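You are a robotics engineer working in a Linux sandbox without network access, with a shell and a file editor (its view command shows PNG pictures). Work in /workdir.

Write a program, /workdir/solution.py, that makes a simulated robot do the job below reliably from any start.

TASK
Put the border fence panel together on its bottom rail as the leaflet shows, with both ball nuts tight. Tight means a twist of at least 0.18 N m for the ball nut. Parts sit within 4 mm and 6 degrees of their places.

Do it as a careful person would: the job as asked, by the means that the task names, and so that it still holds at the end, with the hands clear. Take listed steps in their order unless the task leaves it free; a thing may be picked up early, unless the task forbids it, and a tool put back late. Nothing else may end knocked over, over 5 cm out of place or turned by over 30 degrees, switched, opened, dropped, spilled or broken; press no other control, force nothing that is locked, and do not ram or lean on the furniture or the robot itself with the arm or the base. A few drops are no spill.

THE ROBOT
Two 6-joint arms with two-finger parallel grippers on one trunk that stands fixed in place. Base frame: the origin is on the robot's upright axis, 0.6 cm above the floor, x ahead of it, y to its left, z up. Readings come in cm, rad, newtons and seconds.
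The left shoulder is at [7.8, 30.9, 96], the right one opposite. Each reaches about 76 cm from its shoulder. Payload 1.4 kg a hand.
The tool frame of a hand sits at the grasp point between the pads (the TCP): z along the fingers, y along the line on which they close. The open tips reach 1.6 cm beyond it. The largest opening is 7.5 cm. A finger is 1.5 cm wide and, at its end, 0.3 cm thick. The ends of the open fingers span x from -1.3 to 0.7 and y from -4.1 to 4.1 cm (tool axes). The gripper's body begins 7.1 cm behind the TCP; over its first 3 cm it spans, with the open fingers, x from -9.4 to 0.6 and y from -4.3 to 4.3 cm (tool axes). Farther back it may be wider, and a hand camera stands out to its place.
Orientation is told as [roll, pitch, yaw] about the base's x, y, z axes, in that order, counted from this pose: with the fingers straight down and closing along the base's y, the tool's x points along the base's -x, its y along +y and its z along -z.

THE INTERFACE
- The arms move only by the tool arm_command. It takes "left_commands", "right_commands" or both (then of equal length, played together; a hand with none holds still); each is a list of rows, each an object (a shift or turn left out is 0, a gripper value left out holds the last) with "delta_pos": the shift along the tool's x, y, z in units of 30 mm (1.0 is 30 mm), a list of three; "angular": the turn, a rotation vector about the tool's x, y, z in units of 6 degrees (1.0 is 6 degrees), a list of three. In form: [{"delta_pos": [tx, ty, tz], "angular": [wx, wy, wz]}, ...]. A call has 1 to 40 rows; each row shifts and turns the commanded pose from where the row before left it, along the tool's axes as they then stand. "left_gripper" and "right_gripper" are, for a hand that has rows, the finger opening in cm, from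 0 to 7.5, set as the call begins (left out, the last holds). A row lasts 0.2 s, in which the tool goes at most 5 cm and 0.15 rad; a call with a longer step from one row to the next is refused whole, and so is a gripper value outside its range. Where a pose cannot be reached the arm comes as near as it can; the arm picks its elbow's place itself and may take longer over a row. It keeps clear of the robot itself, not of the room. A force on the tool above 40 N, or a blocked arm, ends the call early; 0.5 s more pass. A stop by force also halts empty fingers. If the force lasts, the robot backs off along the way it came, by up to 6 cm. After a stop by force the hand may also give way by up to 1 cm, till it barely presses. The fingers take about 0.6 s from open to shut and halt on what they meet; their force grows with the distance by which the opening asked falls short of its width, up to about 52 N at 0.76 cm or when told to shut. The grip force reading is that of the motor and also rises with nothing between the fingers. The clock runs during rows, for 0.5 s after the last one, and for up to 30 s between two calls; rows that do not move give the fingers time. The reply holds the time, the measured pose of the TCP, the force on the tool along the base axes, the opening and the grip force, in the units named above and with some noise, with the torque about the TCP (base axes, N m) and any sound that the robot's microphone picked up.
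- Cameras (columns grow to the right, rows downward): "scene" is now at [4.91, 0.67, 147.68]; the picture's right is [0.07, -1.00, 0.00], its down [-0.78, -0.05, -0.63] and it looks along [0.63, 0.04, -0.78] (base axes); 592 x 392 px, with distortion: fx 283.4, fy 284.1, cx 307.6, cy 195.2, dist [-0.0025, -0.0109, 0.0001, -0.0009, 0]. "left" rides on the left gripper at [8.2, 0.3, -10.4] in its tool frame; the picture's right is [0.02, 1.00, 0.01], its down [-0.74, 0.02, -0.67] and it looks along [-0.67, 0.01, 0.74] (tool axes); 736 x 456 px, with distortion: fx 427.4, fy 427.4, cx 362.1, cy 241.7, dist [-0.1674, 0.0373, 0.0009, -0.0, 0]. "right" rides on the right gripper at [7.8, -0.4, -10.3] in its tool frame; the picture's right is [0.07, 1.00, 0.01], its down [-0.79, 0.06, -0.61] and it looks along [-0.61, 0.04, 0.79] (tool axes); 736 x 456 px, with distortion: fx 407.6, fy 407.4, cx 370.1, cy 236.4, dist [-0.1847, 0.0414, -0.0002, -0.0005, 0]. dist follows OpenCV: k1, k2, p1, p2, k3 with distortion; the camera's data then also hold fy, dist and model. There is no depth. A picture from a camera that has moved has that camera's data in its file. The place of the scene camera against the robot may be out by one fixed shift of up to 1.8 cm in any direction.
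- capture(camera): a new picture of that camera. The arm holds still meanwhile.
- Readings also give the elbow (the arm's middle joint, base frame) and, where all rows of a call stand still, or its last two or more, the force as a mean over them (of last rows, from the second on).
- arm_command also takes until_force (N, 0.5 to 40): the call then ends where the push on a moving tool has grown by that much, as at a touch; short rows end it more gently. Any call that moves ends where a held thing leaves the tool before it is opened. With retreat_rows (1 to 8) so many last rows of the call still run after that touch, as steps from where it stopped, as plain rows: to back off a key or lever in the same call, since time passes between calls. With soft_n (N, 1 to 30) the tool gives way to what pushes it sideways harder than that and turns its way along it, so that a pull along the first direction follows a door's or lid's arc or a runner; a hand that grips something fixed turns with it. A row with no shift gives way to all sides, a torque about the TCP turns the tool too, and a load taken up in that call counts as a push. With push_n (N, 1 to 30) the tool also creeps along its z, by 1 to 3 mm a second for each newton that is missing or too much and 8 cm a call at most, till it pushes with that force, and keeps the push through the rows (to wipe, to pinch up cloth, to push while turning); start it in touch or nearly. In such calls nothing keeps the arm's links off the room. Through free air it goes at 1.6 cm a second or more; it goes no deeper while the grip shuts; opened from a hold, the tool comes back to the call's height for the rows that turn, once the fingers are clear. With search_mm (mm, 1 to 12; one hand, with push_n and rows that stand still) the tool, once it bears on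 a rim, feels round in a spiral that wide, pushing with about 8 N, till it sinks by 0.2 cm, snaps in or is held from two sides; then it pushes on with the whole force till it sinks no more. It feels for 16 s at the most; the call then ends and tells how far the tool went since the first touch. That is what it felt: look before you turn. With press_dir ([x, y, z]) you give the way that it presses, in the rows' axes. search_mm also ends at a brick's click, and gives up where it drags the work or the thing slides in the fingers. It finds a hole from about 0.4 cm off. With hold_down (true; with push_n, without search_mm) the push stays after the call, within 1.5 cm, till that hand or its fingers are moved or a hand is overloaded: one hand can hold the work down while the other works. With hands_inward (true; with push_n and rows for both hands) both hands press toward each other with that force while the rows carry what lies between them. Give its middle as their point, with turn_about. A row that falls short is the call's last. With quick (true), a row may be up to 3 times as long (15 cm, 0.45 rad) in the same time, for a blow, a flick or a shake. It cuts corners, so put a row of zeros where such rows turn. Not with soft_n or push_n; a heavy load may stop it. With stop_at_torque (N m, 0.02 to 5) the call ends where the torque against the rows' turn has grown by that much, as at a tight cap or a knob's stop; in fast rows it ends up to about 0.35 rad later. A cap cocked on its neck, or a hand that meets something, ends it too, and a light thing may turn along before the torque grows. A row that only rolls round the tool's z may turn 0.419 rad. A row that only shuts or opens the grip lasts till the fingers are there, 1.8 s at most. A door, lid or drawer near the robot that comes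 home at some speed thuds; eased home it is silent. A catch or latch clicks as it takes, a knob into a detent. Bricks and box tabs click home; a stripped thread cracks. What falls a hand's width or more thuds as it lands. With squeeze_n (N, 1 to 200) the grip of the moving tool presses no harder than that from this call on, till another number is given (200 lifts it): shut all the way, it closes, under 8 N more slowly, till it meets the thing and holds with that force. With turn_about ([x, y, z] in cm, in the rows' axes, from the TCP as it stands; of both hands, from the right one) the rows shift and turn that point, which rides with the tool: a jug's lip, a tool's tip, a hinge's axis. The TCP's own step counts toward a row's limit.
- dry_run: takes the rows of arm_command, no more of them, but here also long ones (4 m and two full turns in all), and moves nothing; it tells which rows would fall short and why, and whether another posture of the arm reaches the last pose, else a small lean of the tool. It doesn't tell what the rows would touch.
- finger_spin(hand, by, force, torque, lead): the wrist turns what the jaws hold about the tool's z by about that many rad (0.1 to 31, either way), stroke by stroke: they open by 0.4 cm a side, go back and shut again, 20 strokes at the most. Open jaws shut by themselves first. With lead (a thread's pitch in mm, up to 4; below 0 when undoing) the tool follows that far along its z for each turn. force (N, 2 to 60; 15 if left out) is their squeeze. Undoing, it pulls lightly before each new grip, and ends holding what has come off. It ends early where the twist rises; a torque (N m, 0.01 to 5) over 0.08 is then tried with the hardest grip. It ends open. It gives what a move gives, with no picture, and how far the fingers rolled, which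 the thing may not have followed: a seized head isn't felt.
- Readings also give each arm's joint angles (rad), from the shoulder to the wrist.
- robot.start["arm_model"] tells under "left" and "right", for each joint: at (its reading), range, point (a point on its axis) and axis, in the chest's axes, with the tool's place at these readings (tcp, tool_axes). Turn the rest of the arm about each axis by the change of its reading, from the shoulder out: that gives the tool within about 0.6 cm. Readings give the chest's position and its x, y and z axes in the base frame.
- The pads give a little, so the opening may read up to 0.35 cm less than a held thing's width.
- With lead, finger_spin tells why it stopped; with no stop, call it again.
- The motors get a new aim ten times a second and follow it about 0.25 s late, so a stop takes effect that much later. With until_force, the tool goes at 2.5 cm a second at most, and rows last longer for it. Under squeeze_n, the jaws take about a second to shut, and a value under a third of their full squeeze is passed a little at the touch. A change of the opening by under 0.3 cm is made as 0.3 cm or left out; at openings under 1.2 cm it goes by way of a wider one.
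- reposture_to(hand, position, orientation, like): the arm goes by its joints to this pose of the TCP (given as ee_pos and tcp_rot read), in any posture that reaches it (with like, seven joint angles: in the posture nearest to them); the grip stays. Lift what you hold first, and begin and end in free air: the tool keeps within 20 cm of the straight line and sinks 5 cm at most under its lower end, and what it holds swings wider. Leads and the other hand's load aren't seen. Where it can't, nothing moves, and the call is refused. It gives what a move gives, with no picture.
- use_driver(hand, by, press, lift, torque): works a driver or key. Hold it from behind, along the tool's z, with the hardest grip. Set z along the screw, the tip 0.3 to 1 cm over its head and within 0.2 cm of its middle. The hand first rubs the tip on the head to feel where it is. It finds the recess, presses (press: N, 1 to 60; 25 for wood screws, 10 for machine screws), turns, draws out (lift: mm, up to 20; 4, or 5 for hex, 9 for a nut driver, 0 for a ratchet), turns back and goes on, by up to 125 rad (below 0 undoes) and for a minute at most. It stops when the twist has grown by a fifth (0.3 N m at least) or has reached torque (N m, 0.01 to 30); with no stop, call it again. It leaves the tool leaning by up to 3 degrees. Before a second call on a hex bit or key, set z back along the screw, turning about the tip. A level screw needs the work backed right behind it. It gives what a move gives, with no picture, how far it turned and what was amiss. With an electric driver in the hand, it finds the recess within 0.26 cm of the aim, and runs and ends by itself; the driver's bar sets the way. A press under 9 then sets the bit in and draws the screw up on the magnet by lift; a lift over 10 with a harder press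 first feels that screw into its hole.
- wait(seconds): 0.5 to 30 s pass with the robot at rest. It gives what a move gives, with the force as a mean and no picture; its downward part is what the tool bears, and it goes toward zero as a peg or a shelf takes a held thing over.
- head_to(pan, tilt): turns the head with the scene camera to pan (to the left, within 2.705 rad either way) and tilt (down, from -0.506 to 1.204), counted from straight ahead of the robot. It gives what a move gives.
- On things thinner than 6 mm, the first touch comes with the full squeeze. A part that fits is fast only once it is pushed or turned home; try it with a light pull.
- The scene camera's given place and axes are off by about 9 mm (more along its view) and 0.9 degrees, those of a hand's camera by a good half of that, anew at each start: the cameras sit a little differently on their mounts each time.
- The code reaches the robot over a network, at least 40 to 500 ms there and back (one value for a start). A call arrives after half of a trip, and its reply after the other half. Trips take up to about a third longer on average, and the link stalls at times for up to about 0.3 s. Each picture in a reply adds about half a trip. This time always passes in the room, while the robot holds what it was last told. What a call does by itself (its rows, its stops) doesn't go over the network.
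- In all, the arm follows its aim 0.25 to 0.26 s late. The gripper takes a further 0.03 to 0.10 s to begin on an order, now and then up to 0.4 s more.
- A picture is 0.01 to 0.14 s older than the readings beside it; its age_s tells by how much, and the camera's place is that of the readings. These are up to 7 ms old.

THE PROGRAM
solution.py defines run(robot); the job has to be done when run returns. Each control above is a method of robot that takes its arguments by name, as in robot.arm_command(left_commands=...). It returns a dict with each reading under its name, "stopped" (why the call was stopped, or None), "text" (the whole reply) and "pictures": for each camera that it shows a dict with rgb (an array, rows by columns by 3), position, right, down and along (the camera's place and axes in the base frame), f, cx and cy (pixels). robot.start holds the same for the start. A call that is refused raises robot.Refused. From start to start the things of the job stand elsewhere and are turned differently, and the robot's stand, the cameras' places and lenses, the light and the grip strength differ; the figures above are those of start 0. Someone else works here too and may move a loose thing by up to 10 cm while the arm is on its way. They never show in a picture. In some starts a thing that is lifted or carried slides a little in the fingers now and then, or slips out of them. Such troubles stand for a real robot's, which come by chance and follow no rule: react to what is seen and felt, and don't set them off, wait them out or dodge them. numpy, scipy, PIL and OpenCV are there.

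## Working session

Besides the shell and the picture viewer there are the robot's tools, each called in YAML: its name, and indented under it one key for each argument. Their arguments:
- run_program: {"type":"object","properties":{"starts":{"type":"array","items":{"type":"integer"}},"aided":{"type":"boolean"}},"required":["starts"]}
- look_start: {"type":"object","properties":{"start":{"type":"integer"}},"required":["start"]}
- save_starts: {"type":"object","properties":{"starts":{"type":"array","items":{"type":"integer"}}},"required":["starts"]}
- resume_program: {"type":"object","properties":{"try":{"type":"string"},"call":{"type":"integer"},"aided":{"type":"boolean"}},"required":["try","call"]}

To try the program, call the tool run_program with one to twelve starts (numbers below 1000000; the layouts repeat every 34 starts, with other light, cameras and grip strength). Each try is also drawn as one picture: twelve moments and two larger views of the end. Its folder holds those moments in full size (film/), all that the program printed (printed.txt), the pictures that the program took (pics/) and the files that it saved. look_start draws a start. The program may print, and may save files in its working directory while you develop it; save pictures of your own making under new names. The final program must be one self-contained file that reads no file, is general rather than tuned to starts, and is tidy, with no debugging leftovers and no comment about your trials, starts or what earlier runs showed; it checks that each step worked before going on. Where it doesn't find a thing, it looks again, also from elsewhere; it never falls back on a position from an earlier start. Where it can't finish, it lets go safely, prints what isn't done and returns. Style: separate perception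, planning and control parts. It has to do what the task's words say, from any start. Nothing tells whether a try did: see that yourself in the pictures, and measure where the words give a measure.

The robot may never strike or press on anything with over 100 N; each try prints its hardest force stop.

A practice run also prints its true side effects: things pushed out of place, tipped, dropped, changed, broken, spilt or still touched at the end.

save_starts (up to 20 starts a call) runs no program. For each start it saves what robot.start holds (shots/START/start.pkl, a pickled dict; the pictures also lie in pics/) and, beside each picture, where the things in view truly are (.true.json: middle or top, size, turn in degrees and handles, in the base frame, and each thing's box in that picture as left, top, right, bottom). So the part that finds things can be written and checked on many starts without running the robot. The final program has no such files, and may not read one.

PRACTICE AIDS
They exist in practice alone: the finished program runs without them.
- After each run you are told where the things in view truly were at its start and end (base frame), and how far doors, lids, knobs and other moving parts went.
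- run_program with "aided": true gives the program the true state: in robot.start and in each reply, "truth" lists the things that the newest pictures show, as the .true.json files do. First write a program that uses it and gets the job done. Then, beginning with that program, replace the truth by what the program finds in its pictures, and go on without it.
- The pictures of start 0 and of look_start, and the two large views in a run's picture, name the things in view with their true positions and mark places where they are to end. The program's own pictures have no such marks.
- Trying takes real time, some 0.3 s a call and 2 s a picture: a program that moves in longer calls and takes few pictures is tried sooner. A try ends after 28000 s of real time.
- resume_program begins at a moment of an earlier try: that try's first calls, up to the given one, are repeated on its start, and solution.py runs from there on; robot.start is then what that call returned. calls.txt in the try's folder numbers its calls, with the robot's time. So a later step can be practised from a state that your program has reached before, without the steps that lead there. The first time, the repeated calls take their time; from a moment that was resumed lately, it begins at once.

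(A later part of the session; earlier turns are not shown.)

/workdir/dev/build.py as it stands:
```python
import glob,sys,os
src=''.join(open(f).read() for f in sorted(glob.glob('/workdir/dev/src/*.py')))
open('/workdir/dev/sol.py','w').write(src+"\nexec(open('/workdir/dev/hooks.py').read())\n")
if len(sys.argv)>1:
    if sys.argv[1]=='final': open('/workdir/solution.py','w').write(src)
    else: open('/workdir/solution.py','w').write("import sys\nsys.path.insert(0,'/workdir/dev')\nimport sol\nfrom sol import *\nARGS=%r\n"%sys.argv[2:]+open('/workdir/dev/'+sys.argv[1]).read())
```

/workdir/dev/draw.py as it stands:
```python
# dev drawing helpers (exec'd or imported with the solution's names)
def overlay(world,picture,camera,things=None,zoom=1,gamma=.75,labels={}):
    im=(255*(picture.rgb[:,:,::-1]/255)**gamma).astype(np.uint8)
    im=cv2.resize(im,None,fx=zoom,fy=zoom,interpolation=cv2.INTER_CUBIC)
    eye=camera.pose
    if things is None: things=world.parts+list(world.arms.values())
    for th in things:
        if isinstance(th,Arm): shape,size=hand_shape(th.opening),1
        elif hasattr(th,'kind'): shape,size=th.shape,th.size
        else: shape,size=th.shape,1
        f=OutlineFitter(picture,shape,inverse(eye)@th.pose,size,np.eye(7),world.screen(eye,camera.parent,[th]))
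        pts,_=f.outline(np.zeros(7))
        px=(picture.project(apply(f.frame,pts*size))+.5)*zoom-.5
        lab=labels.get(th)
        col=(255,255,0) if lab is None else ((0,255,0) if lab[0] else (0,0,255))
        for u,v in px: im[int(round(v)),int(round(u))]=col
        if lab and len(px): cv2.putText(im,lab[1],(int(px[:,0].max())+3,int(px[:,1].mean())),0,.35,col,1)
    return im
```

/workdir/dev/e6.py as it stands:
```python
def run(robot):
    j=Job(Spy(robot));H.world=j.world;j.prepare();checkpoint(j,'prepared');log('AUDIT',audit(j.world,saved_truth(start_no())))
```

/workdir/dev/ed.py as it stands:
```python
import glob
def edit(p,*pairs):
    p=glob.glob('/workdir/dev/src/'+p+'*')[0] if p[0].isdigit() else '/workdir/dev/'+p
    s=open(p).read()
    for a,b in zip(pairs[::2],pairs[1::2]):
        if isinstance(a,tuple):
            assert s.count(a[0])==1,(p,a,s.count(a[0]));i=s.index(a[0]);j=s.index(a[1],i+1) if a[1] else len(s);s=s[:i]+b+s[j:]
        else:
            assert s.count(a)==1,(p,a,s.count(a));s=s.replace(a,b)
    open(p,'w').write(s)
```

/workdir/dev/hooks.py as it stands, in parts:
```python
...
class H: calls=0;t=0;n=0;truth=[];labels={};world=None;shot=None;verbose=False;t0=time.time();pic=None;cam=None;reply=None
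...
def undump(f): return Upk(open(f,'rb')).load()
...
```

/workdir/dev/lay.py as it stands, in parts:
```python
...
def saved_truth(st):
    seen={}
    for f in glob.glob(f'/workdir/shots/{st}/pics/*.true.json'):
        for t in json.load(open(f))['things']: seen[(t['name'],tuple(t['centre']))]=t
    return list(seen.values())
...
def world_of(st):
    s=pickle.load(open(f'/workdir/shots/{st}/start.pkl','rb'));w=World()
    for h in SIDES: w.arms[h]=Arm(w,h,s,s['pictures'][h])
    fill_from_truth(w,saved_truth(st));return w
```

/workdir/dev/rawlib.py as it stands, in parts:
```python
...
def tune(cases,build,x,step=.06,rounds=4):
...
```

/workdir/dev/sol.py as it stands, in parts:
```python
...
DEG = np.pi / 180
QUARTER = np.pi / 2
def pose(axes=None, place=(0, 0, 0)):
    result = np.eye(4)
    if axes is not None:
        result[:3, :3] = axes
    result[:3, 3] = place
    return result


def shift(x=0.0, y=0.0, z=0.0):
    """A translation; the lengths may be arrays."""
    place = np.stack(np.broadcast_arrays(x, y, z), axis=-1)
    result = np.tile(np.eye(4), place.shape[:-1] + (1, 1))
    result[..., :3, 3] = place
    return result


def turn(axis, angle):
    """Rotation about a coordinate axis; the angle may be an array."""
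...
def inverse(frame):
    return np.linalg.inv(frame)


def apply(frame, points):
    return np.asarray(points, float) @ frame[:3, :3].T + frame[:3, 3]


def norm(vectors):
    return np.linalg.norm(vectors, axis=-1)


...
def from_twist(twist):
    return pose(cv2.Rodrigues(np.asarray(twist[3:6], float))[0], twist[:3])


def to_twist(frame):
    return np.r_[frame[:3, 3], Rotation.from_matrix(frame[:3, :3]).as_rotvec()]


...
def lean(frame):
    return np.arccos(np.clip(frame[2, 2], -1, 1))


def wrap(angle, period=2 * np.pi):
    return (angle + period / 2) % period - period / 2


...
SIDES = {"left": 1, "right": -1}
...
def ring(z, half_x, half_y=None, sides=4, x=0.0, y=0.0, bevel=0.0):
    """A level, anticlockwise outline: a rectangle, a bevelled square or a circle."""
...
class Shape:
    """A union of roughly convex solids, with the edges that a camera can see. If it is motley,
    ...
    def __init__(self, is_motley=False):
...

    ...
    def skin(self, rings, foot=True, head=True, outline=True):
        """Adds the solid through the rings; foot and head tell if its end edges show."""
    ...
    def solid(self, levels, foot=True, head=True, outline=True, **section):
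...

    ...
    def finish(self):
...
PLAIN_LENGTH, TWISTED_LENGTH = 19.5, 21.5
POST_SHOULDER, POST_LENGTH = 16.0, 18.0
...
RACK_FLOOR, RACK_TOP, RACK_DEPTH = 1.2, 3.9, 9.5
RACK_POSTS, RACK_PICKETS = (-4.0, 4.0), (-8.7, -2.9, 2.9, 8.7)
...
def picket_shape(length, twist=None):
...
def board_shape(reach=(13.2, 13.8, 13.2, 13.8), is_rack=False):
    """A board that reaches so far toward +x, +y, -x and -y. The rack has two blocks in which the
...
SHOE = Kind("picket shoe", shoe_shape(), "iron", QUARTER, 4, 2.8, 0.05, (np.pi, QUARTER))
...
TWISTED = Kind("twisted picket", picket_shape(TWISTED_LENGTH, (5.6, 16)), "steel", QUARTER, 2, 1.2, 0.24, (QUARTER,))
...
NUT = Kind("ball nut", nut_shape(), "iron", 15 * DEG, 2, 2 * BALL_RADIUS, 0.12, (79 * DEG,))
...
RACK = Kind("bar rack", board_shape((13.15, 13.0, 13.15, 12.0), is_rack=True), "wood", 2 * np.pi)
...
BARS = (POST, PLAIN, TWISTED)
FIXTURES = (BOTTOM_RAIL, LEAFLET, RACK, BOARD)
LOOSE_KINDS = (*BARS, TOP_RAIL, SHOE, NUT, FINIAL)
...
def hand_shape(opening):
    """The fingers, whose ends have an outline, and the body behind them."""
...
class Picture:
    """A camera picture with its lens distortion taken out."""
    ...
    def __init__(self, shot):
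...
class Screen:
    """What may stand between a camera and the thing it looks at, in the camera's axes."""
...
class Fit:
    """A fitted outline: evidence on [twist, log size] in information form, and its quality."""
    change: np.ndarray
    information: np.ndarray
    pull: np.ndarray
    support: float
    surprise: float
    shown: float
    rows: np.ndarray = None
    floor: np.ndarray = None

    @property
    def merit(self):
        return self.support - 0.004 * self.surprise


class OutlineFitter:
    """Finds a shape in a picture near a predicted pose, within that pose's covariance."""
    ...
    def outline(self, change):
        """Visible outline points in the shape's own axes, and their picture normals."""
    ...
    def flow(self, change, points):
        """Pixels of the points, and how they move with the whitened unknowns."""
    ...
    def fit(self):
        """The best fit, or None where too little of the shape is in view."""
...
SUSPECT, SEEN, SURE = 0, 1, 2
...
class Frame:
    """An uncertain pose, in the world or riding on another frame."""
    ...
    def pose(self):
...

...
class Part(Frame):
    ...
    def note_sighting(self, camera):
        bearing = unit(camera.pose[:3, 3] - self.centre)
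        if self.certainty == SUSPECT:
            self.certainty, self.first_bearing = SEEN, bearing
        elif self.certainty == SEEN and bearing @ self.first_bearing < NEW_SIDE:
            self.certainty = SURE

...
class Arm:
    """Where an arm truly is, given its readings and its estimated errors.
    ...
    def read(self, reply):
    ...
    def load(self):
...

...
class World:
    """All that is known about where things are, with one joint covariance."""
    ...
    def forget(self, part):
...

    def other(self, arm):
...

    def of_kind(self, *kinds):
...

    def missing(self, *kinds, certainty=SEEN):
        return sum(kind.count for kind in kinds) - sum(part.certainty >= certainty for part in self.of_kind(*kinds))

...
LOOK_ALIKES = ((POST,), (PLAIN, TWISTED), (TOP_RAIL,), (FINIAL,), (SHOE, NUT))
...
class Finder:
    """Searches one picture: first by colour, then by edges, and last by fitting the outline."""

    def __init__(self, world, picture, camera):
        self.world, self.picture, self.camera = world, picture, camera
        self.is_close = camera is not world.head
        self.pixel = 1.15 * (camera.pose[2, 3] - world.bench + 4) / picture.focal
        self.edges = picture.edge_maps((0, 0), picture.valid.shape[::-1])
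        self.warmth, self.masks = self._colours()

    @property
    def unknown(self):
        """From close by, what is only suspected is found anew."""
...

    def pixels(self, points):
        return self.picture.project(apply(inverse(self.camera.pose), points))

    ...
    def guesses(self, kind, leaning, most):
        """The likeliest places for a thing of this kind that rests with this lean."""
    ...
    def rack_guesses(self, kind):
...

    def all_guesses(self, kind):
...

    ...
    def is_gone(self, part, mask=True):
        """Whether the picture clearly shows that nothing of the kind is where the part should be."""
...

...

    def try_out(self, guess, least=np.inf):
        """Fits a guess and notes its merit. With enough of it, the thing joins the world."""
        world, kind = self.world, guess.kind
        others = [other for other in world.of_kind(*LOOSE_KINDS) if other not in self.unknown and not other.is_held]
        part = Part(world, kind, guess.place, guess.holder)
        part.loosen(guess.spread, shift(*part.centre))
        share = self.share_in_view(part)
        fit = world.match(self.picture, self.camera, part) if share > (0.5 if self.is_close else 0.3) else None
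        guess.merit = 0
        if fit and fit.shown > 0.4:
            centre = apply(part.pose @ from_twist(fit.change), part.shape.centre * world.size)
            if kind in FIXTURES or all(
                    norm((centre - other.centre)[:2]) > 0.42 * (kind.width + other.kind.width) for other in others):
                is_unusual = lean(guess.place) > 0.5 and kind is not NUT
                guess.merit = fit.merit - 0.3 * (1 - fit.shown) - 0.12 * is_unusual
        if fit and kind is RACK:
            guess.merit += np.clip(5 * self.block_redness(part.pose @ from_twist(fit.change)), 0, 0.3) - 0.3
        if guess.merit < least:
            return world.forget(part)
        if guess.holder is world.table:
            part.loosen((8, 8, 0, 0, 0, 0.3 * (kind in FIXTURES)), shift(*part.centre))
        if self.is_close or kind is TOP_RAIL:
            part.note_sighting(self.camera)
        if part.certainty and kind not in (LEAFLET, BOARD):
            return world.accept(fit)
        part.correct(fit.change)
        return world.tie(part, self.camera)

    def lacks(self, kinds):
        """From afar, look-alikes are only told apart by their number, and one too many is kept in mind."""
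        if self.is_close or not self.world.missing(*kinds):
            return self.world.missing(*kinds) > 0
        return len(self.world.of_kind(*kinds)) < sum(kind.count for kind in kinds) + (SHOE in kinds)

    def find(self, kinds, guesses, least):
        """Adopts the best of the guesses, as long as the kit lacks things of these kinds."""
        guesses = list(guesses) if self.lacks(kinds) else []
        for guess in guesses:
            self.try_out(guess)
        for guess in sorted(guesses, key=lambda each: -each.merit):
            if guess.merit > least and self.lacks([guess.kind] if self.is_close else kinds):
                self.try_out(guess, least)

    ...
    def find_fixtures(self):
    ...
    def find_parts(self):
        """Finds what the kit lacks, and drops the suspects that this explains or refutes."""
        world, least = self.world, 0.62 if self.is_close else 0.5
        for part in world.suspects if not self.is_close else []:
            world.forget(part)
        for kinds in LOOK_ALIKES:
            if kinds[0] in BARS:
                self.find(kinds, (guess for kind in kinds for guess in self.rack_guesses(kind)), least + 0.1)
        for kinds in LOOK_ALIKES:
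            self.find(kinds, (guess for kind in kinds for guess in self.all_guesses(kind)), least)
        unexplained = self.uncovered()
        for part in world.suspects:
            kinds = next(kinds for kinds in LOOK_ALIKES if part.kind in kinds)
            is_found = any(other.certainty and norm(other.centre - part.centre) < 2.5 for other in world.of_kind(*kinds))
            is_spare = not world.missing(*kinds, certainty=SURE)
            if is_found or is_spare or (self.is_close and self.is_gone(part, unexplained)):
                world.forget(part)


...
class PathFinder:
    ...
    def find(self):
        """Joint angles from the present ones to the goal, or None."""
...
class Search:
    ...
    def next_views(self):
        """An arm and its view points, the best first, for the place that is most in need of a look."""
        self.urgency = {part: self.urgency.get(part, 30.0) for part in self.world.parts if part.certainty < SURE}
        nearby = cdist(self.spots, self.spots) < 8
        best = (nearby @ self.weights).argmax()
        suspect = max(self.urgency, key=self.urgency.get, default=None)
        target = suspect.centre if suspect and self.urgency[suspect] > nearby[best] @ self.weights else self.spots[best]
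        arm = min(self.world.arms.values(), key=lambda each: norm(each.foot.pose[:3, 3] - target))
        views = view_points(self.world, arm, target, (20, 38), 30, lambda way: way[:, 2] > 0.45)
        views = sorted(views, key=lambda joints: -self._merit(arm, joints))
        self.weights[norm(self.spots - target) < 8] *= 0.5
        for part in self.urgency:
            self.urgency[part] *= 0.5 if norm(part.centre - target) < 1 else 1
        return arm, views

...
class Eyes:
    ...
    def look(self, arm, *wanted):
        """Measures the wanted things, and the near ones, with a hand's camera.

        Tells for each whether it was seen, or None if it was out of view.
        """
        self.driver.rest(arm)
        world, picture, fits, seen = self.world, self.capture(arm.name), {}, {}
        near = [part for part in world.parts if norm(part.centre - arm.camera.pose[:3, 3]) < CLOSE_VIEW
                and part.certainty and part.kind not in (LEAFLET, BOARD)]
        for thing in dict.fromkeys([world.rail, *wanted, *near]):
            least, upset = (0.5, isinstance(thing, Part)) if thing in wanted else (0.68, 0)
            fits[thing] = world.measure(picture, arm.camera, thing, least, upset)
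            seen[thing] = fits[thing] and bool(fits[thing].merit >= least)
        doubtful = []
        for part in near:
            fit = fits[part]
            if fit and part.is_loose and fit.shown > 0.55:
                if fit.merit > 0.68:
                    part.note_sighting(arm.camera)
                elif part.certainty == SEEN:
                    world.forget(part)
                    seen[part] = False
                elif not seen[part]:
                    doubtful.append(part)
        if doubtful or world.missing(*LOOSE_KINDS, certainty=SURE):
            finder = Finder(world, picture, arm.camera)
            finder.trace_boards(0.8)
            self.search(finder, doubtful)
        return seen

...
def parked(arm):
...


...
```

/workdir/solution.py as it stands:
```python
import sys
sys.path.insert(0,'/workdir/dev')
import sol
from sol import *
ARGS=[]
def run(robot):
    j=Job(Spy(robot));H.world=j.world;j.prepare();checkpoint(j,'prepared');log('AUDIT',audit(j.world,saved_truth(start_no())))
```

View /workdir/tmp/a.png

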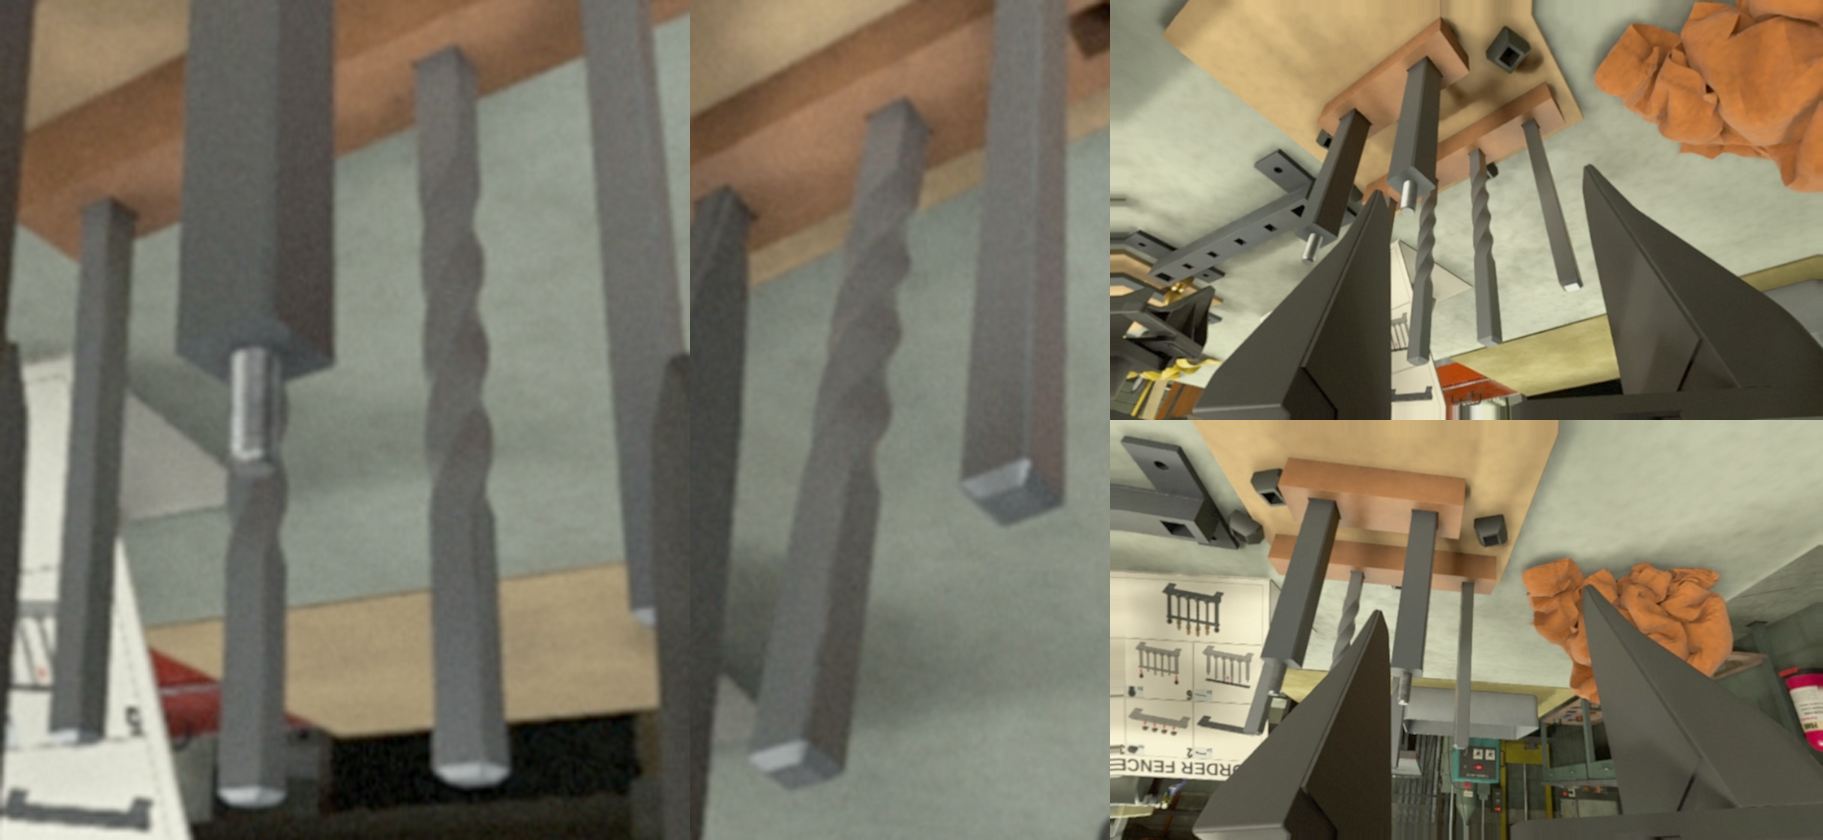

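```bash
cd /workdir/dev; python3 - <<'E'
from ed import edit
edit('10',('def picket_shape','def post_shape'),'''def picket_shape(length, twist=None):
    """A square bar; between the two heights of a twist it makes one whole turn."""
    foot, head = [(0, 0.42), (0.18, 0.6)], [(length - 0.18, 0.6), (length, 0.42)]
    if twist is None:
        return Shape().solid(foot + head, bevel=0.1).finish()
    low, high = twist
    shape = Shape().solid(foot + [(low, 0.6)], head=False, bevel=0.1).solid([(high, 0.6)] + head, foot=False, bevel=0.1)
    rings = [apply(turn(Z, 2 * np.pi * share), ring(low + share * (high - low), 0.6, bevel=0.1))
             for share in np.linspace(0, 1, 33)]
    return shape.skin(rings, foot=False, head=False).finish()


''')
E
python3 build.py; cat > t9.py <<'E'
from rawlib import *
cases=[]
for run,idx in (('021_start0',(9,10)),('021_start6',(9,10)),('021_start13',(7,9))):
  tr=saved_truth(int(run[9:]))
  for i in idx:
    d=undump(f'/workdir/runs/{run}/raw/%03d.pkl'%i);m=dict(d['meta']);m['rgb']=cv2.imdecode(d['png'],1);pic=Picture(m);w=d['world'];cam=w.arms[d['cam']].camera
    r=[t for t in tr if t['name']=='bottom rail'][0];yaw=wrap(r['yaw']*DEG+QUARTER,np.pi)-QUARTER;k=r['size'][0]/32
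    T=inverse(cam.pose)@w.rail.pose@inverse(shift(*r['centre'][:2],r['foot_top_z'][0])@turn(Z,yaw))
    P=lambda t:T@shift(*t['centre'])@turn(Z,t['yaw']*DEG)@shift(*-KINDS[t['name']].shape.centre*k)
    for t in tr:
        if t['name']=='twisted picket':
            scr=Screen([(inverse(cam.local),hand_shape(7.5).slabs[:-1],.1)]+[(P(o),KINDS[o['name']].shape.slabs*k,.3) for o in tr if o is not t]+[(P(t),Shape().solid([(-1,1.5),(2.9,1.5)]).finish().slabs,0)])
            f=OutlineFitter(pic,TWISTED.shape,P(t),k,np.diag(np.square([.3,.3,.3,.005,.005,.02,.001])),scr).fit()
            if f: print(run,i,f.support,f.surprise,f.shown)
            if f and f.shown>.5: cases.append((pic,P(t)@from_twist(f.change),k,np.diag(np.square([.1,.1,.1,.004,.004,.01,.001])),scr))
for x in ((5.4,16.1),(6.45,15.05),(6,15.5),(7,14.5)): tune(cases,lambda a,b:picket_shape(21.5,(a,b)),x,.2,0)
tune(cases,lambda a,b:picket_shape(21.5,(a,b)),(6.2,15.3),.2,3)
E
OMP_NUM_THREADS=1 python3 t9.py
```

```text
021_start0 9 0.757456953168558 2.692433417694479 0.8950617283950617
021_start0 10 0.769833193700738 2.535224852287211 0.8827160493827161
021_start0 10 0.9024523341148439 1.0150820126918847 0.39864864864864863
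021_start6 9 0.7554311946856584 6.651313777292274 0.9036144578313253
021_start6 9 0.759808883741672 7.534893334687603 0.8662420382165605
021_start6 10 0.8706775250528268 4.474583983537553 0.33116883116883117
021_start13 7 0.605666293296682 7.448265085716002 0.45112781954887216
021_start13 7 0.7043294327594944 7.385766891059605 0.475177304964539
021_start13 9 0.7118660771360601 3.7361439946530246 0.9090909090909091
021_start13 9 0.7932993398487593 2.390861638214921 0.3135593220338983
0.8269017327665391
0.7952717963800517
0.6136763414410211
1.004734337601398
0.6402145961990426
[6.4, 15.3] 0.6300484927496652
[6.4, 15.3] 0.6300484927496652
[6.4, 15.3] 0.6300484927496652
```

```bash
cd /workdir/dev; sed -i '/^for x in ((5.4/,$d' t9.py; sed -i 's/if f: print.*/pass/' t9.py; cat >> t9.py <<'E'
def build(low,high,turns=1,half=.6,bev=.1):
    length=21.5;foot, head = [(0, 0.42), (0.18, 0.6)], [(length - 0.18, 0.6), (length, 0.42)]
    shape = Shape().solid(foot + [(low, 0.6)], head=False, bevel=0.1).solid([(high, 0.6)] + head, foot=False, bevel=0.1)
    rings = [apply(turn(Z, 2 * np.pi * share*turns), ring(low + share * (high - low), half, bevel=bev)) for share in np.linspace(0, 1, 33)]
    return shape.skin(rings, foot=False, head=False).finish()
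for x in ((6,15.5,-1),(6,15.5,1),(5.8,15.7),(6.2,15.3),(6,15.5,1,.6,0),(6,15.5,1,.6,.2)): tune(cases,build,x,.2,0)
tune(cases,build,(6,15.5),.1,2)
ims=[]
for pic,seen,k,cov,scr in cases:
    f=OutlineFitter(pic,build(6,15.5),seen,k,cov,scr);r=f.fit();p,n=f.outline(r.change);px=f.flow(r.change,p)[0];print(r.support)
    lo=(px.min(0)-10).astype(int);hi=(px.max(0)+10).astype(int);im=cv2.resize((255*(pic.rgb[lo[1]:hi[1],lo[0]:hi[0],::-1]/255)**.7).astype(np.uint8),None,fx=3,fy=3,interpolation=cv2.INTER_CUBIC)
    for u,v in (px-lo+.5)*3: im[int(v),int(u)]=(0,255,0)
    if im.shape[1]>im.shape[0]: im=np.rot90(im)
    ims.append(np.pad(im,((0,900-len(im)),(0,0),(0,0))))
cv2.imwrite('/workdir/tmp/a.png',np.hstack(ims))
E
OMP_NUM_THREADS=1 python3 t9.py
```

```text
1.1389676985909523
0.6136763414410211
0.6240639997739124
0.6402145961990426
0.6583663372639769
0.6550718508824865
0.6136763414410211
[6.2, 15.5] 0.5854152187905578
[6.141, 15.441] 0.5792417770306316
0.7733713549278023
0.8605486916977378
0.852423699095511
0.8704359296392679
0.7029287710593397
```

View /workdir/tmp/a.png

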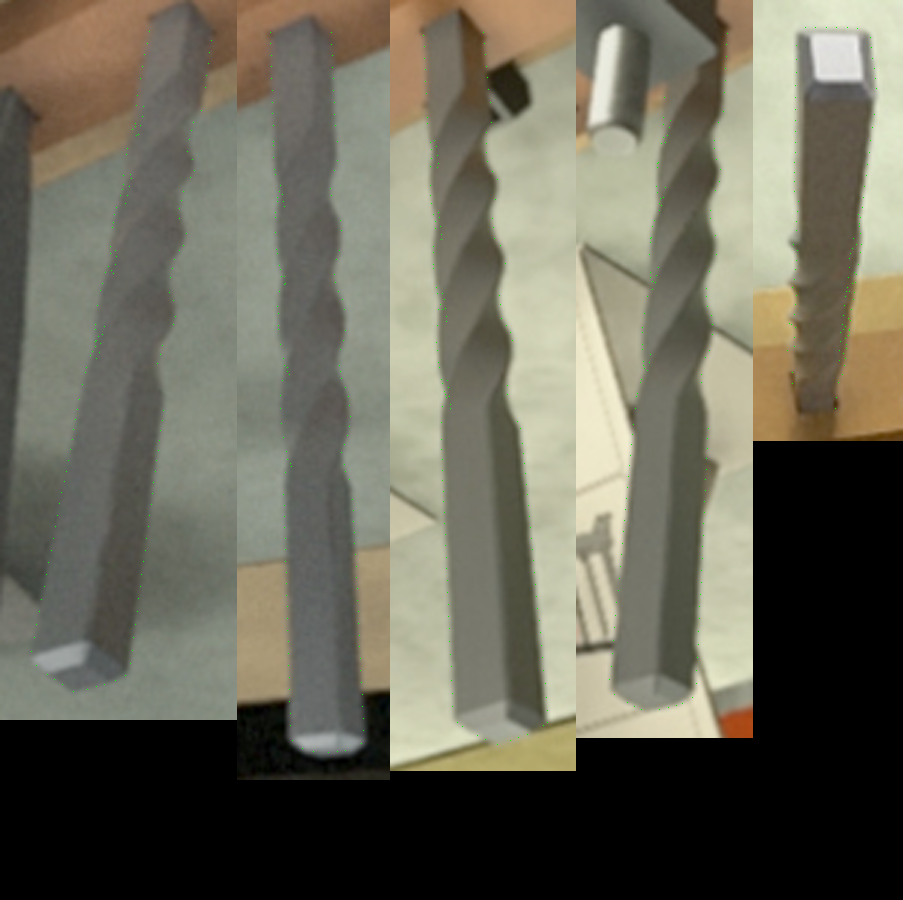

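```bash
cd /workdir/dev; python3 - <<'E'
s=open('t9.py').read()
s=s.replace("    return shape.skin(rings, foot=False, head=False).finish()","    shape.skin(rings, foot=False, head=False);shape.normals[(np.ptp(shape.ends[...,2],axis=1)==0)&(shape.owner==2)]=0\n    if core: shape.solid([(low,core),(high,core)],outline=False,sides=8)\n    return shape.finish()").replace("bev=.1)","bev=.1,core=0)")
s=s[:s.index('for x in ((6,15.5,-1)')]+'''
for core in (0,.55,.62):
  for a,b in ((6.05,15.45),(6.2,15.5)): print(core,np.array([OutlineFitter(pic,build(a,b,core=core),seen,k,cov,scr).fit().support for pic,seen,k,cov,scr in cases]))
'''
open('t9.py','w').write(s)
E
OMP_NUM_THREADS=1 python3 t9.py
```

```text
0 [0.85 0.93 0.85 0.9  0.81]
0 [0.83 0.9  0.88 0.91 0.79]
0.55 [0.85 0.93 0.85 0.9  0.81]
0.55 [0.83 0.9  0.88 0.91 0.79]
0.62 [0.85 0.93 0.85 0.9  0.81]
0.62 [0.83 0.9  0.88 0.91 0.79]
```

```bash
cd /workdir/dev; cat g1.py; python3 - <<'E'
from ed import edit
edit('10','    return shape.skin(rings, foot=False, head=False).finish()','''    shape.skin(rings, foot=False, head=False)
    shape.normals[(np.ptp(shape.ends[..., 2], axis=1) == 0) & (shape.owner == 2)] = 0
    return shape.finish()''','(5.6, 16)','(6.1, 15.45)',
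'def leaflet_shape','''def loaded_rack_shape():
    """The rack as it is first looked for: with the outlines of the bars that stand in it."""
    shape = board_shape((13.15, 13.0, 13.15, 12.0), is_rack=True)
    for x in RACK_POSTS:
        shape.solid([(RACK_TOP, 1.0), (RACK_FLOOR + POST_SHOULDER, 1.0)], foot=False, x=x, bevel=0.13)
    for x in RACK_PICKETS:
        shape.solid([(RACK_TOP, 0.6), (RACK_FLOOR + PLAIN_LENGTH, 0.6)], foot=False, head=False, x=x, y=RACK_DEPTH)
    return shape


def leaflet_shape''','board_shape((13.15, 13.0, 13.15, 12.0), is_rack=True), "wood"','loaded_rack_shape(), "wood"')
E
python3 build.py; cat > g4.py <<'E'
# rack finding in scene pictures against truth
import sys
from rawlib import *
for a in sys.argv[1:]:
    st=int(a.split('start')[-1]);s=pickle.load(open(f'/workdir/shots/{st}/start.pkl','rb'));w=World()
    for h in SIDES: w.arms[h]=Arm(w,h,s,s['pictures'][h])
    pic=Picture(s['pictures']['scene'])
    if 'start' in a:
        d=undump(f'/workdir/runs/{a}/raw/000.pkl');m=dict(d['meta']);m['rgb']=cv2.imdecode(d['png'],1);pic=Picture(m)
        for arm in w.arms.values(): arm.joints=arm.command=parked(arm)
    w.head=Frame(w,pic.told_pose,[1.1,1.1,1.3,.01,.01,.01]);H.labels={};Finder(w,pic,w.head).find_fixtures();t=world_of(st)
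    if not w.rail or not w.of_kind(RACK): print(a,'missing');continue
    r=w.of_kind(RACK)[0];e=to_twist(inverse(t.of_kind(RACK)[0].pose)@t.rail.pose@inverse(w.rail.pose)@r.pose)
    print(a,e[:2],'%.1f deg'%(e[5]/DEG),H.labels[r][1],'k %.3f'%(w.size/t.size),flush=True)
E
export OMP_NUM_THREADS=1; (python3 g4.py $(cd ../runs; ls -d 020_* 021_*) > /tmp/a.txt & python3 g4.py 4 10 11 12 14 15 16 17 18 19 20 > /tmp/b.txt; wait); cat /tmp/a.txt /tmp/b.txt
```

```text
import sys
from rawlib import *
def scene_of(st):
    if os.path.exists(f'/workdir/runs/020_start{st}'):
        w,pic,_,_=raw(f'020_start{st}/',0) if 0 else raw2(f'/workdir/runs/020_start{st}')
        w0=w;w=World();s=pickle.load(open(f'/workdir/shots/{st}/start.pkl','rb'))
        for h in SIDES: w.arms[h]=Arm(w,h,s,s['pictures'][h]);w.arms[h].joints=w.arms[h].command=w0.arms[h].joints
    else:
        s=pickle.load(open(f'/workdir/shots/{st}/start.pkl','rb'));w=World()
        for h in SIDES: w.arms[h]=Arm(w,h,s,s['pictures'][h])
        pic=Picture(s['pictures']['scene'])
    w.head=Frame(w,pic.told_pose,[1.1,1.1,1.3,.01,.01,.01]);return w,pic
def raw2(d):
    d=undump(d+'/raw/000.pkl');m=dict(d['meta']);m['rgb']=cv2.imdecode(d['png'],1);return d['world'],Picture(m),0,0
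def scene_world(st):
    w,pic=scene_of(st)
    t=time.time();f=Finder(w,pic,w.head);f.find_fixtures();t1=time.time()
    if w.rail and not os.environ.get('FIX'): f.find_parts()
    return w,pic,f,(t1-t,time.time()-t1)
if __name__=='__main__':
  ims=[]
  for st in map(int,sys.argv[1:]):
    H.labels={};w,pic,f,ts=scene_world(st);tr=saved_truth(st);r=[t for t in tr if t['name']=='bottom rail'][0]
    out=[]
    if w.rail:
        off=np.array(r['centre'])-w.rail.centre;used=set()
        for t in tr if not os.environ.get('FIX') else []:
            p=min(w.of_kind(BOTTOM_RAIL,*LOOSE_KINDS),key=lambda p:norm(p.centre+off-t['centre']));dd=norm(p.centre+off-t['centre'])
            if dd>2.5: out.append('MISS %s %s'%(t['name'].split()[-1],np.round(t['centre'][:2])))
            else:
                used.add(p)
                if p.kind.name!=t['name']: out.append('%s as %s'%(t['name'],p.kind.name))
                elif abs(lean(p.pose)/DEG-t['tilt'])>25: out.append('%s lean %.0f'%(t['name'],lean(p.pose)/DEG))
        out+=['+%s%s %s'%(p.kind.name.split()[-1],'' if p.kind in FIXTURES else p.centre[:2].round(),H.labels[p][1]) for p in w.parts if p not in used and p.kind not in FIXTURES]
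    print(st,'%.0f+%.0fs k %.3f/%.3f'%(*ts,w.size,r['size'][0]/32),'; '.join(out),flush=True)
    im=overlay(w,pic,w.head,things=w.parts,zoom=2,labels=H.labels)
    for lo,hi in w.clutter: cv2.line(im,*[tuple((2*f.pixels(np.array([lo[0]+1.2,y,w.bench]))).astype(int)) for y in(lo[1],hi[1])],(255,0,255))
    if getattr(w,'front',None) is not None: cv2.line(im,*[tuple((2*f.pixels(apply(w.front,(x,0,0)))).astype(int)) for x in(-50,50)],(0,255,255))
    im=im[60:660,100:1100].copy();cv2.putText(im,str(st),(5,25),0,.8,(0,255,255),2);ims.append(im)
  n=2 if len(ims)<7 else 3
  while len(ims)%n: ims.append(ims[0]*0)
  im=np.vstack([np.hstack(ims[i:i+n]) for i in range(0,len(ims),n)])
  cv2.imwrite('/workdir/tmp/a.png',im if n==2 else cv2.resize(im,None,fx=.66,fy=.66,interpolation=cv2.INTER_AREA))
020_start1 [-0.81  0.77] -0.3 deg 0.67/5 k 1.010
020_start13 [0.54 0.21] -0.7 deg 0.74/4 k 0.990
020_start2 [-0.17 -0.19] 0.9 deg 0.86/3 k 1.007
020_start21 [-0.58  0.04] 0.1 deg 0.75/5 k 1.021
020_start3 [-0.68  0.1 ] -0.3 deg 0.79/2 k 1.024
020_start5 [-0.09 -0.05] -0.2 deg 0.82/4 k 1.006
020_start6 [-0.05  0.12] -0.2 deg 0.71/2 k 1.000
020_start7 [-1.19  0.16] -0.3 deg 0.72/5 k 1.035
020_start8 [0.31 0.29] -0.4 deg 0.78/1 k 0.989
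020_start9 [ 0.88 -0.16] 0.6 deg 0.74/2 k 0.977
021_start0 [-0.46  0.51] -0.3 deg 0.79/4 k 1.018
021_start13 [0.54 0.22] -0.7 deg 0.74/4 k 0.990
021_start6 [-0.04  0.12] -0.2 deg 0.71/2 k 1.000
4 [-0.74 -0.13] 0.2 deg 0.68/2 k 1.024
10 [-0.21  0.12] 0.3 deg 0.80/9 k 1.004
11 [-0.58 -0.09] 1.1 deg 0.66/4 k 1.018
12 [-0.13  0.29] -0.3 deg 0.78/15 k 1.003
14 [-0.59 -0.25] -0.5 deg 0.81/2 k 1.021
15 [-1.32 -0.54] 0.8 deg 0.78/2 k 1.041
16 [-0.84  0.21] 0.1 deg 0.77/2 k 1.027
17 [-0.82 -0.2 ] 0.7 deg 0.79/9 k 1.025
18 [-0.76  0.38] -0.5 deg 0.81/3 k 1.021
19 [0.89 0.09] 0.0 deg 0.83/2 k 0.974
20 [0.67 0.38] -0.4 deg 0.60/4 k 0.976
```

```bash
cd /workdir/dev; python3 - <<'E'
from ed import edit
edit('40','''    def __init__(self, world, picture, camera):
        self.world, self.picture, self.camera = world, picture, camera
        self.is_close = camera is not world.head
''','''    def __init__(self, world, picture, camera, unknown=()):
        self.world, self.picture, self.camera, self.unknown = world, picture, camera, list(unknown)
        self.is_close = camera is not world.head
''','''first by colour, then by edges, and last by fitting the outline."""''','''first by colour, then by edges, and last by fitting the outline.

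    The unknown parts are those that this picture has not borne out; they are looked for anew.
    """''',('    @property\n    def unknown','    def pixels'),'',
'''            if kind in FIXTURES or all(
                    norm((centre - other.centre)[:2]) > 0.42 * (kind.width + other.kind.width) for other in others):
                is_unusual = lean(guess.place) > 0.5 and kind is not NUT
                guess.merit = fit.merit - 0.3 * (1 - fit.shown) - 0.12 * is_unusual
''','''            if kind in FIXTURES or self.has_room(guess, centre, others):
                oddness = 2 * (lean(guess.place) > 0.5 and kind is not NUT) + (kind in BARS and guess.holder is world.table)
                guess.merit = fit.merit - 0.2 * (1 - fit.shown) - 0.06 * oddness
''','    def try_out(self','''    def has_room(self, guess, centre, others):
        """Whether a thing with this middle keeps out of the other parts, and out of the rack's blocks."""
        for rack in self.world.of_kind(RACK):
            spot, boxes = apply(inverse(rack.pose), centre)[:2] / rack.size, rack.shape.boxes[1:, :, :2]
            if guess.holder is not rack and ((boxes[:, 0] < spot) & (spot < boxes[:, 1])).all(axis=1).any():
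                return False
        return all(norm((centre - other.centre)[:2]) > 0.42 * (guess.kind.width + other.kind.width) for other in others)

    def try_out(self''',
('        if self.is_close or not self.world.missing(*kinds):','    def find(self'),'''        known = [part for part in self.world.of_kind(*kinds) if part not in self.unknown]
        spare = SHOE in kinds and not self.is_close and self.world.missing(*kinds) > 0
        return len(known) < sum(kind.count for kind in kinds) + spare

''','''        for part in world.suspects:
            kinds = next(kinds for kinds in LOOK_ALIKES if part.kind in kinds)
            is_found = any(other.certainty and norm(other.centre - part.centre) < 2.5 for other in world.of_kind(*kinds))
            is_spare = not world.missing(*kinds, certainty=SURE)
            if is_found or is_spare or (self.is_close and self.is_gone(part, unexplained)):
                world.forget(part)''','''        for part in self.unknown:
            others = [other for other in world.of_kind(*LOOSE_KINDS) if other not in self.unknown]
            if any(norm(other.centre - part.centre) < 2.5 for other in others) or self.is_gone(part, unexplained):
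                world.forget(part)
        for part in world.unsure:
            kinds = next(kinds for kinds in LOOK_ALIKES if part.kind in kinds)
            if not world.missing(*([part.kind] if part.certainty else kinds)):
                world.forget(part)''','''        for part in world.suspects if not self.is_close else []:
            world.forget(part)
''','''        for part in world.suspects if not self.is_close else []:
            world.forget(part)
''','least + 0.1)','least + 0.06)')
edit('30',('    def missing','    @property\n    def suspects'),'''    def missing(self, *kinds):
        return max(0, sum(kind.count for kind in kinds) - sum(part.certainty == SURE for part in self.of_kind(*kinds)))

    @property
    def unsure(self):
        return [part for part in self.parts if part.certainty < SURE]

''','''        elif self.certainty == SEEN and bearing''','''        elif self.certainty == SEEN and self.world.missing(self.kind) and bearing''')
edit('65','''        if doubtful or world.missing(*LOOSE_KINDS, certainty=SURE):
            finder = Finder(world, picture, arm.camera)''','''        if doubtful or world.unsure or world.missing(*LOOSE_KINDS):
            finder = Finder(world, picture, arm.camera, [part for part in world.unsure if not seen.get(part)])''')
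edit('80','missing(*kinds, certainty=SURE)','missing(*kinds)')
edit('55','for part in self.world.parts if part.certainty < SURE}','for part in self.world.unsure}')
E
python3 build.py e6.py; export OMP_NUM_THREADS=1; time (python3 g2.py 021_start0 021_start6 & python3 g2.py 021_start13; wait)
```

```text
0 k 0.986/0.988 worst 0.4; bud finial? lean 0/0 dyaw -1; twisted picket? lean 0/0 dyaw -0; bud finial? lean 1/0 dyaw -2; twisted picket as plain picket; bud finial? lean 0/0 dyaw -0; picket shoe? lean 0/0 dyaw -0; plain picket? lean 0/0 dyaw 1; bud finial? lean 0/0 dyaw -0; end post? lean 0/0 dyaw -0; +shoe??[ 82. -59.] 0; +nut[ 66. -21.] 79; +nut?[ 36. -32.] 78 [array([26.3 , 27.68]), array([26.4 , 28.25])]
13 k 1.052/1.050 worst 1.7; picket shoe? lean 0/0 dyaw -0; plain picket? lean 0/0 dyaw -5; bud finial? lean 1/0 dyaw -0; picket shoe as ball nut; twisted picket? lean 0/0 dyaw 4; picket shoe? lean 0/0 dyaw -0; twisted picket as plain picket; picket shoe? lean 15/24 dyaw 1; plain picket?? lean 0/0 dyaw -4; end post? lean 0/0 dyaw -2; end post? lean 0/0 dyaw -0; +nut?[ 20. -26.] 79; +nut?[ 37. -45.] 79 [array([26.3 , 28.08]), array([22.86, 26.82])]
6 k 1.024/1.025 worst 0.9; twisted picket?? lean 0/0 dyaw -5; bud finial? lean 0/0 dyaw 1; twisted picket? lean 0/0 dyaw 2; bud finial? lean 0/0 dyaw 1; picket shoe?? lean 2/0 dyaw -7; plain picket? lean 0/0 dyaw -1; +shoe??[ 72. -50.] 0; +nut[ 38. -18.] 80; +nut?[ 59. -46.] 80 [array([26.3, 28.2]), array([26.48, 27.68])]
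real	4m53.001s
user	7m11.031s
sys	0m1.768s
```

```bash
cd /workdir/dev; sed -i "s/out.append('%s as %s'%(t\['name'\],p.kind.name))/out.append('%s as %s'%(t['name'],p.kind.name+'?'*(2-p.certainty)))/" hooks.py; export OMP_NUM_THREADS=1; (python3 -m cProfile -o /tmp/p.out g2.py 021_start13 & python3 g3.py 021_start0 10 | grep -v "merit 0.00" | awk '!s[$0]++'; wait); python3 -c "
import pstats;pstats.Stats('/tmp/p.out').sort_stats('cumtime').print_stats(32)" | cut -c1-130 | tail -34
```

```text
10       plain hole [54.4 27. ] merit 0.58 sup 0.62 sur 0 shown 0.84 | true twist 0.4
10       plain hole [57.9 16. ] merit 0.85 sup 0.91 sur 7 shown 0.83 | true plain 0.4
10       twist hole [54.3 27. ] merit 0.89 sup 0.96 sur 9 shown 0.85 | true twist 0.3
10 ADOPT twist hole [54.3 27. ] merit 0.89 sup 0.96 sur 9 shown 0.85 | true twist 0.3
10 ADOPT plain hole [57.9 16. ] merit 0.88 sup 0.94 sur 6 shown 0.84 | true plain 0.4
10       plain free [68.9 16.8] merit 0.56 sup 0.70 sur 0 shown 0.59 | true plain 11.4
10       plain free [68.9 16.8] merit 0.55 sup 0.70 sur 2 shown 0.58 | true plain 11.4
10       plain free [66.7 17.5] merit 0.46 sup 0.62 sur 1 shown 0.53 | true plain 9.3
10       plain free [66.4 17.6] merit 0.48 sup 0.65 sur 4 shown 0.54 | true plain 9.1
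0 k 0.986/0.988 worst 0.4; bud finial?? lean 0/0 dyaw 0; twisted picket? lean 0/0 dyaw -0; bud finial?? lean 0/0 dyaw -0; twisted picket as plain picket??; bud finial?? lean 0/0 dyaw 3; picket shoe? lean 0/0 dyaw -0; plain picket? lean 0/0 dyaw 1; bud finial? lean 0/0 dyaw -0; end post? lean 0/0 dyaw -0; punched top rail? lean 3/4 dyaw -1; +nut??[ 36. -32.] 79; +shoe??[ 82. -59.] 0; +nut[ 66. -21.] 79 [array([26.3 , 27.68]), array([26.4 , 27.52])]
13 k 1.052/1.050 worst 1.7; picket shoe? lean 0/0 dyaw -0; plain picket? lean 0/0 dyaw -5; bud finial? lean 1/0 dyaw -0; picket shoe as ball nut?; twisted picket? lean 0/0 dyaw 4; picket shoe? lean 0/0 dyaw -0; twisted picket as plain picket?; picket shoe? lean 15/24 dyaw 1; plain picket?? lean 0/0 dyaw -4; end post? lean 0/0 dyaw -2; end post? lean 0/0 dyaw -0; +nut?[ 20. -26.] 79; +nut?[ 37. -45.] 79 [array([26.3 , 28.08]), array([22.86, 26.82])]
    389/1    0.007    0.000  156.765  156.765 {built-in method builtins.exec}
        1    0.000    0.000  156.765  156.765 g2.py:1(<module>)
        1    0.008    0.008  156.433  156.433 g2.py:6(replay)
       88    0.003    0.000  148.813    1.691 /workdir/dev/sol.py:1365(find)
       12    0.000    0.000  148.588   12.382 /workdir/dev/sol.py:2129(search)
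       12    0.002    0.000  148.588   12.382 /workdir/dev/sol.py:1438(find_parts)
       11    0.001    0.000  147.501   13.409 /workdir/dev/sol.py:2099(look)
      156    0.880    0.006  136.348    0.874 /workdir/dev/sol.py:1250(guesses)
     1026    0.000    0.000  133.059    0.130 /workdir/dev/sol.py:1447(<genexpr>)
       74    0.004    0.000  133.059    1.798 /workdir/dev/sol.py:1299(all_guesses)
     7210    7.534    0.001  102.547    0.014 /workdir/dev/sol.py:1222(edge_merits)
   117298   11.053    0.000   48.601    0.000 /workdir/dev/sol.py:597(outline)
   133784    0.597    0.000   40.481    0.000 /workdir/dev/sol.py:1165(cells)
   148674    0.183    0.000   40.035    0.000 /workdir/dev/sol.py:1162(pixels)
   256044    0.178    0.000   36.716    0.000 /workdir/dev/sol.py:896(pose)
603109/313405    0.379    0.000   36.326    0.000 /workdir/dev/sol.py:749(pose)
   259240    0.656    0.000   35.789    0.000 /workdir/dev/sol.py:889(links)
   259240    0.307    0.000   25.722    0.000 /workdir/dev/sol.py:886(deviation)
     7210    6.760    0.001   25.700    0.004 /workdir/dev/sol.py:1211(colour_shares)
   259827    1.189    0.000   25.050    0.000 /workdir/dev/sol.py:881(_error_terms)
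   259827    7.200    0.000   22.084    0.000 /workdir/dev/sol.py:175(gravity_torques)
   519071    5.815    0.000   19.511    0.000 /workdir/dev/sol.py:127(link_frames)
     1169    0.021    0.000   15.745    0.013 /workdir/dev/sol.py:1332(try_out)
      672    0.011    0.000   15.066    0.022 <string>:49(_match)
      672    0.027    0.000   15.056    0.022 /workdir/dev/sol.py:1079(match)
  3173221   14.965    0.000   14.965    0.000 {method 'reduce' of 'numpy.ufunc' objects}
      672    0.017    0.000   13.778    0.021 /workdir/dev/sol.py:715(fit)
   603219   11.893    0.000   11.997    0.000 /workdir/dev/sol.py:63(apply)
  3123214    9.023    0.000   10.236    0.000 /workdir/dev/sol.py:48(turn)
   393620    9.873    0.000    9.873    0.000 /workdir/dev/sol.py:485(project)
   186136    4.618    0.000    9.100    0.000 /workdir/dev/sol.py:535(slab_crossings)
     1748    0.505    0.000    7.727    0.004 /workdir/dev/sol.py:681(refine)
```

```bash
cd /workdir/dev; python3 - <<'E'
from ed import edit
edit('40','''        self.is_close = camera is not world.head
''','''        self.is_close, self.to_eye = camera is not world.head, inverse(camera.pose)
''','apply(inverse(self.camera.pose), points))','apply(self.to_eye, points))','seen = inverse(self.camera.pose) @ shift','seen = self.to_eye @ shift',
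'''                self.try_out(guess, least)
''','''                self.try_out(guess, least)
        self.to_eye = inverse(self.camera.pose)
''',('    def all_guesses','    def share_in_view'),'''    def all_guesses(self, kinds, fallen=False):
        """Guesses for things as they are laid out, or for bars that have fallen over."""
        for kind in kinds:
            may_lie = kind not in BARS and (self.is_close or kind is not SHOE)
            for leaning in kind.leans if fallen else (0, *kind.leans * may_lie):
                yield from self.guesses(kind, leaning, 2 + 2 * kind.count)
            if kind in BARS and not fallen:
                yield from self.rack_guesses(kind)

''','''            self.find(kinds, (guess for kind in kinds for guess in self.all_guesses(kind)), least)
''','''            self.find(kinds, self.all_guesses(kinds), least)
            standing = [part for part in world.of_kind(*kinds) if lean(part.pose) < 0.5]
            if kinds[0] in BARS and len(standing) < sum(kind.count for kind in kinds):
                self.find(kinds, self.all_guesses(kinds, fallen=True), least)
''','(60 * self.pixel)','(90 * self.pixel)')
E
python3 build.py e6.py; export OMP_NUM_THREADS=1; time python3 g2.py 021_start13
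```

```text
13 k 1.051/1.050 worst 0.8; picket shoe? lean 0/0 dyaw -0; plain picket? lean 0/0 dyaw -5; bud finial? lean 1/0 dyaw 0; picket shoe? lean 0/0 dyaw -1; twisted picket? lean 0/0 dyaw 4; picket shoe? lean 0/0 dyaw -0; twisted picket as plain picket?; picket shoe? lean 167/24 dyaw -0; plain picket? lean 0/0 dyaw -0; end post? lean 0/0 dyaw -2; end post? lean 0/0 dyaw -0; +nut?[ 20. -26.] 79; +nut?[ 37. -45.] 79 [array([26.3 , 28.23]), array([23.7 , 26.82])]
real	0m42.927s
user	0m42.607s
sys	0m0.404s
```

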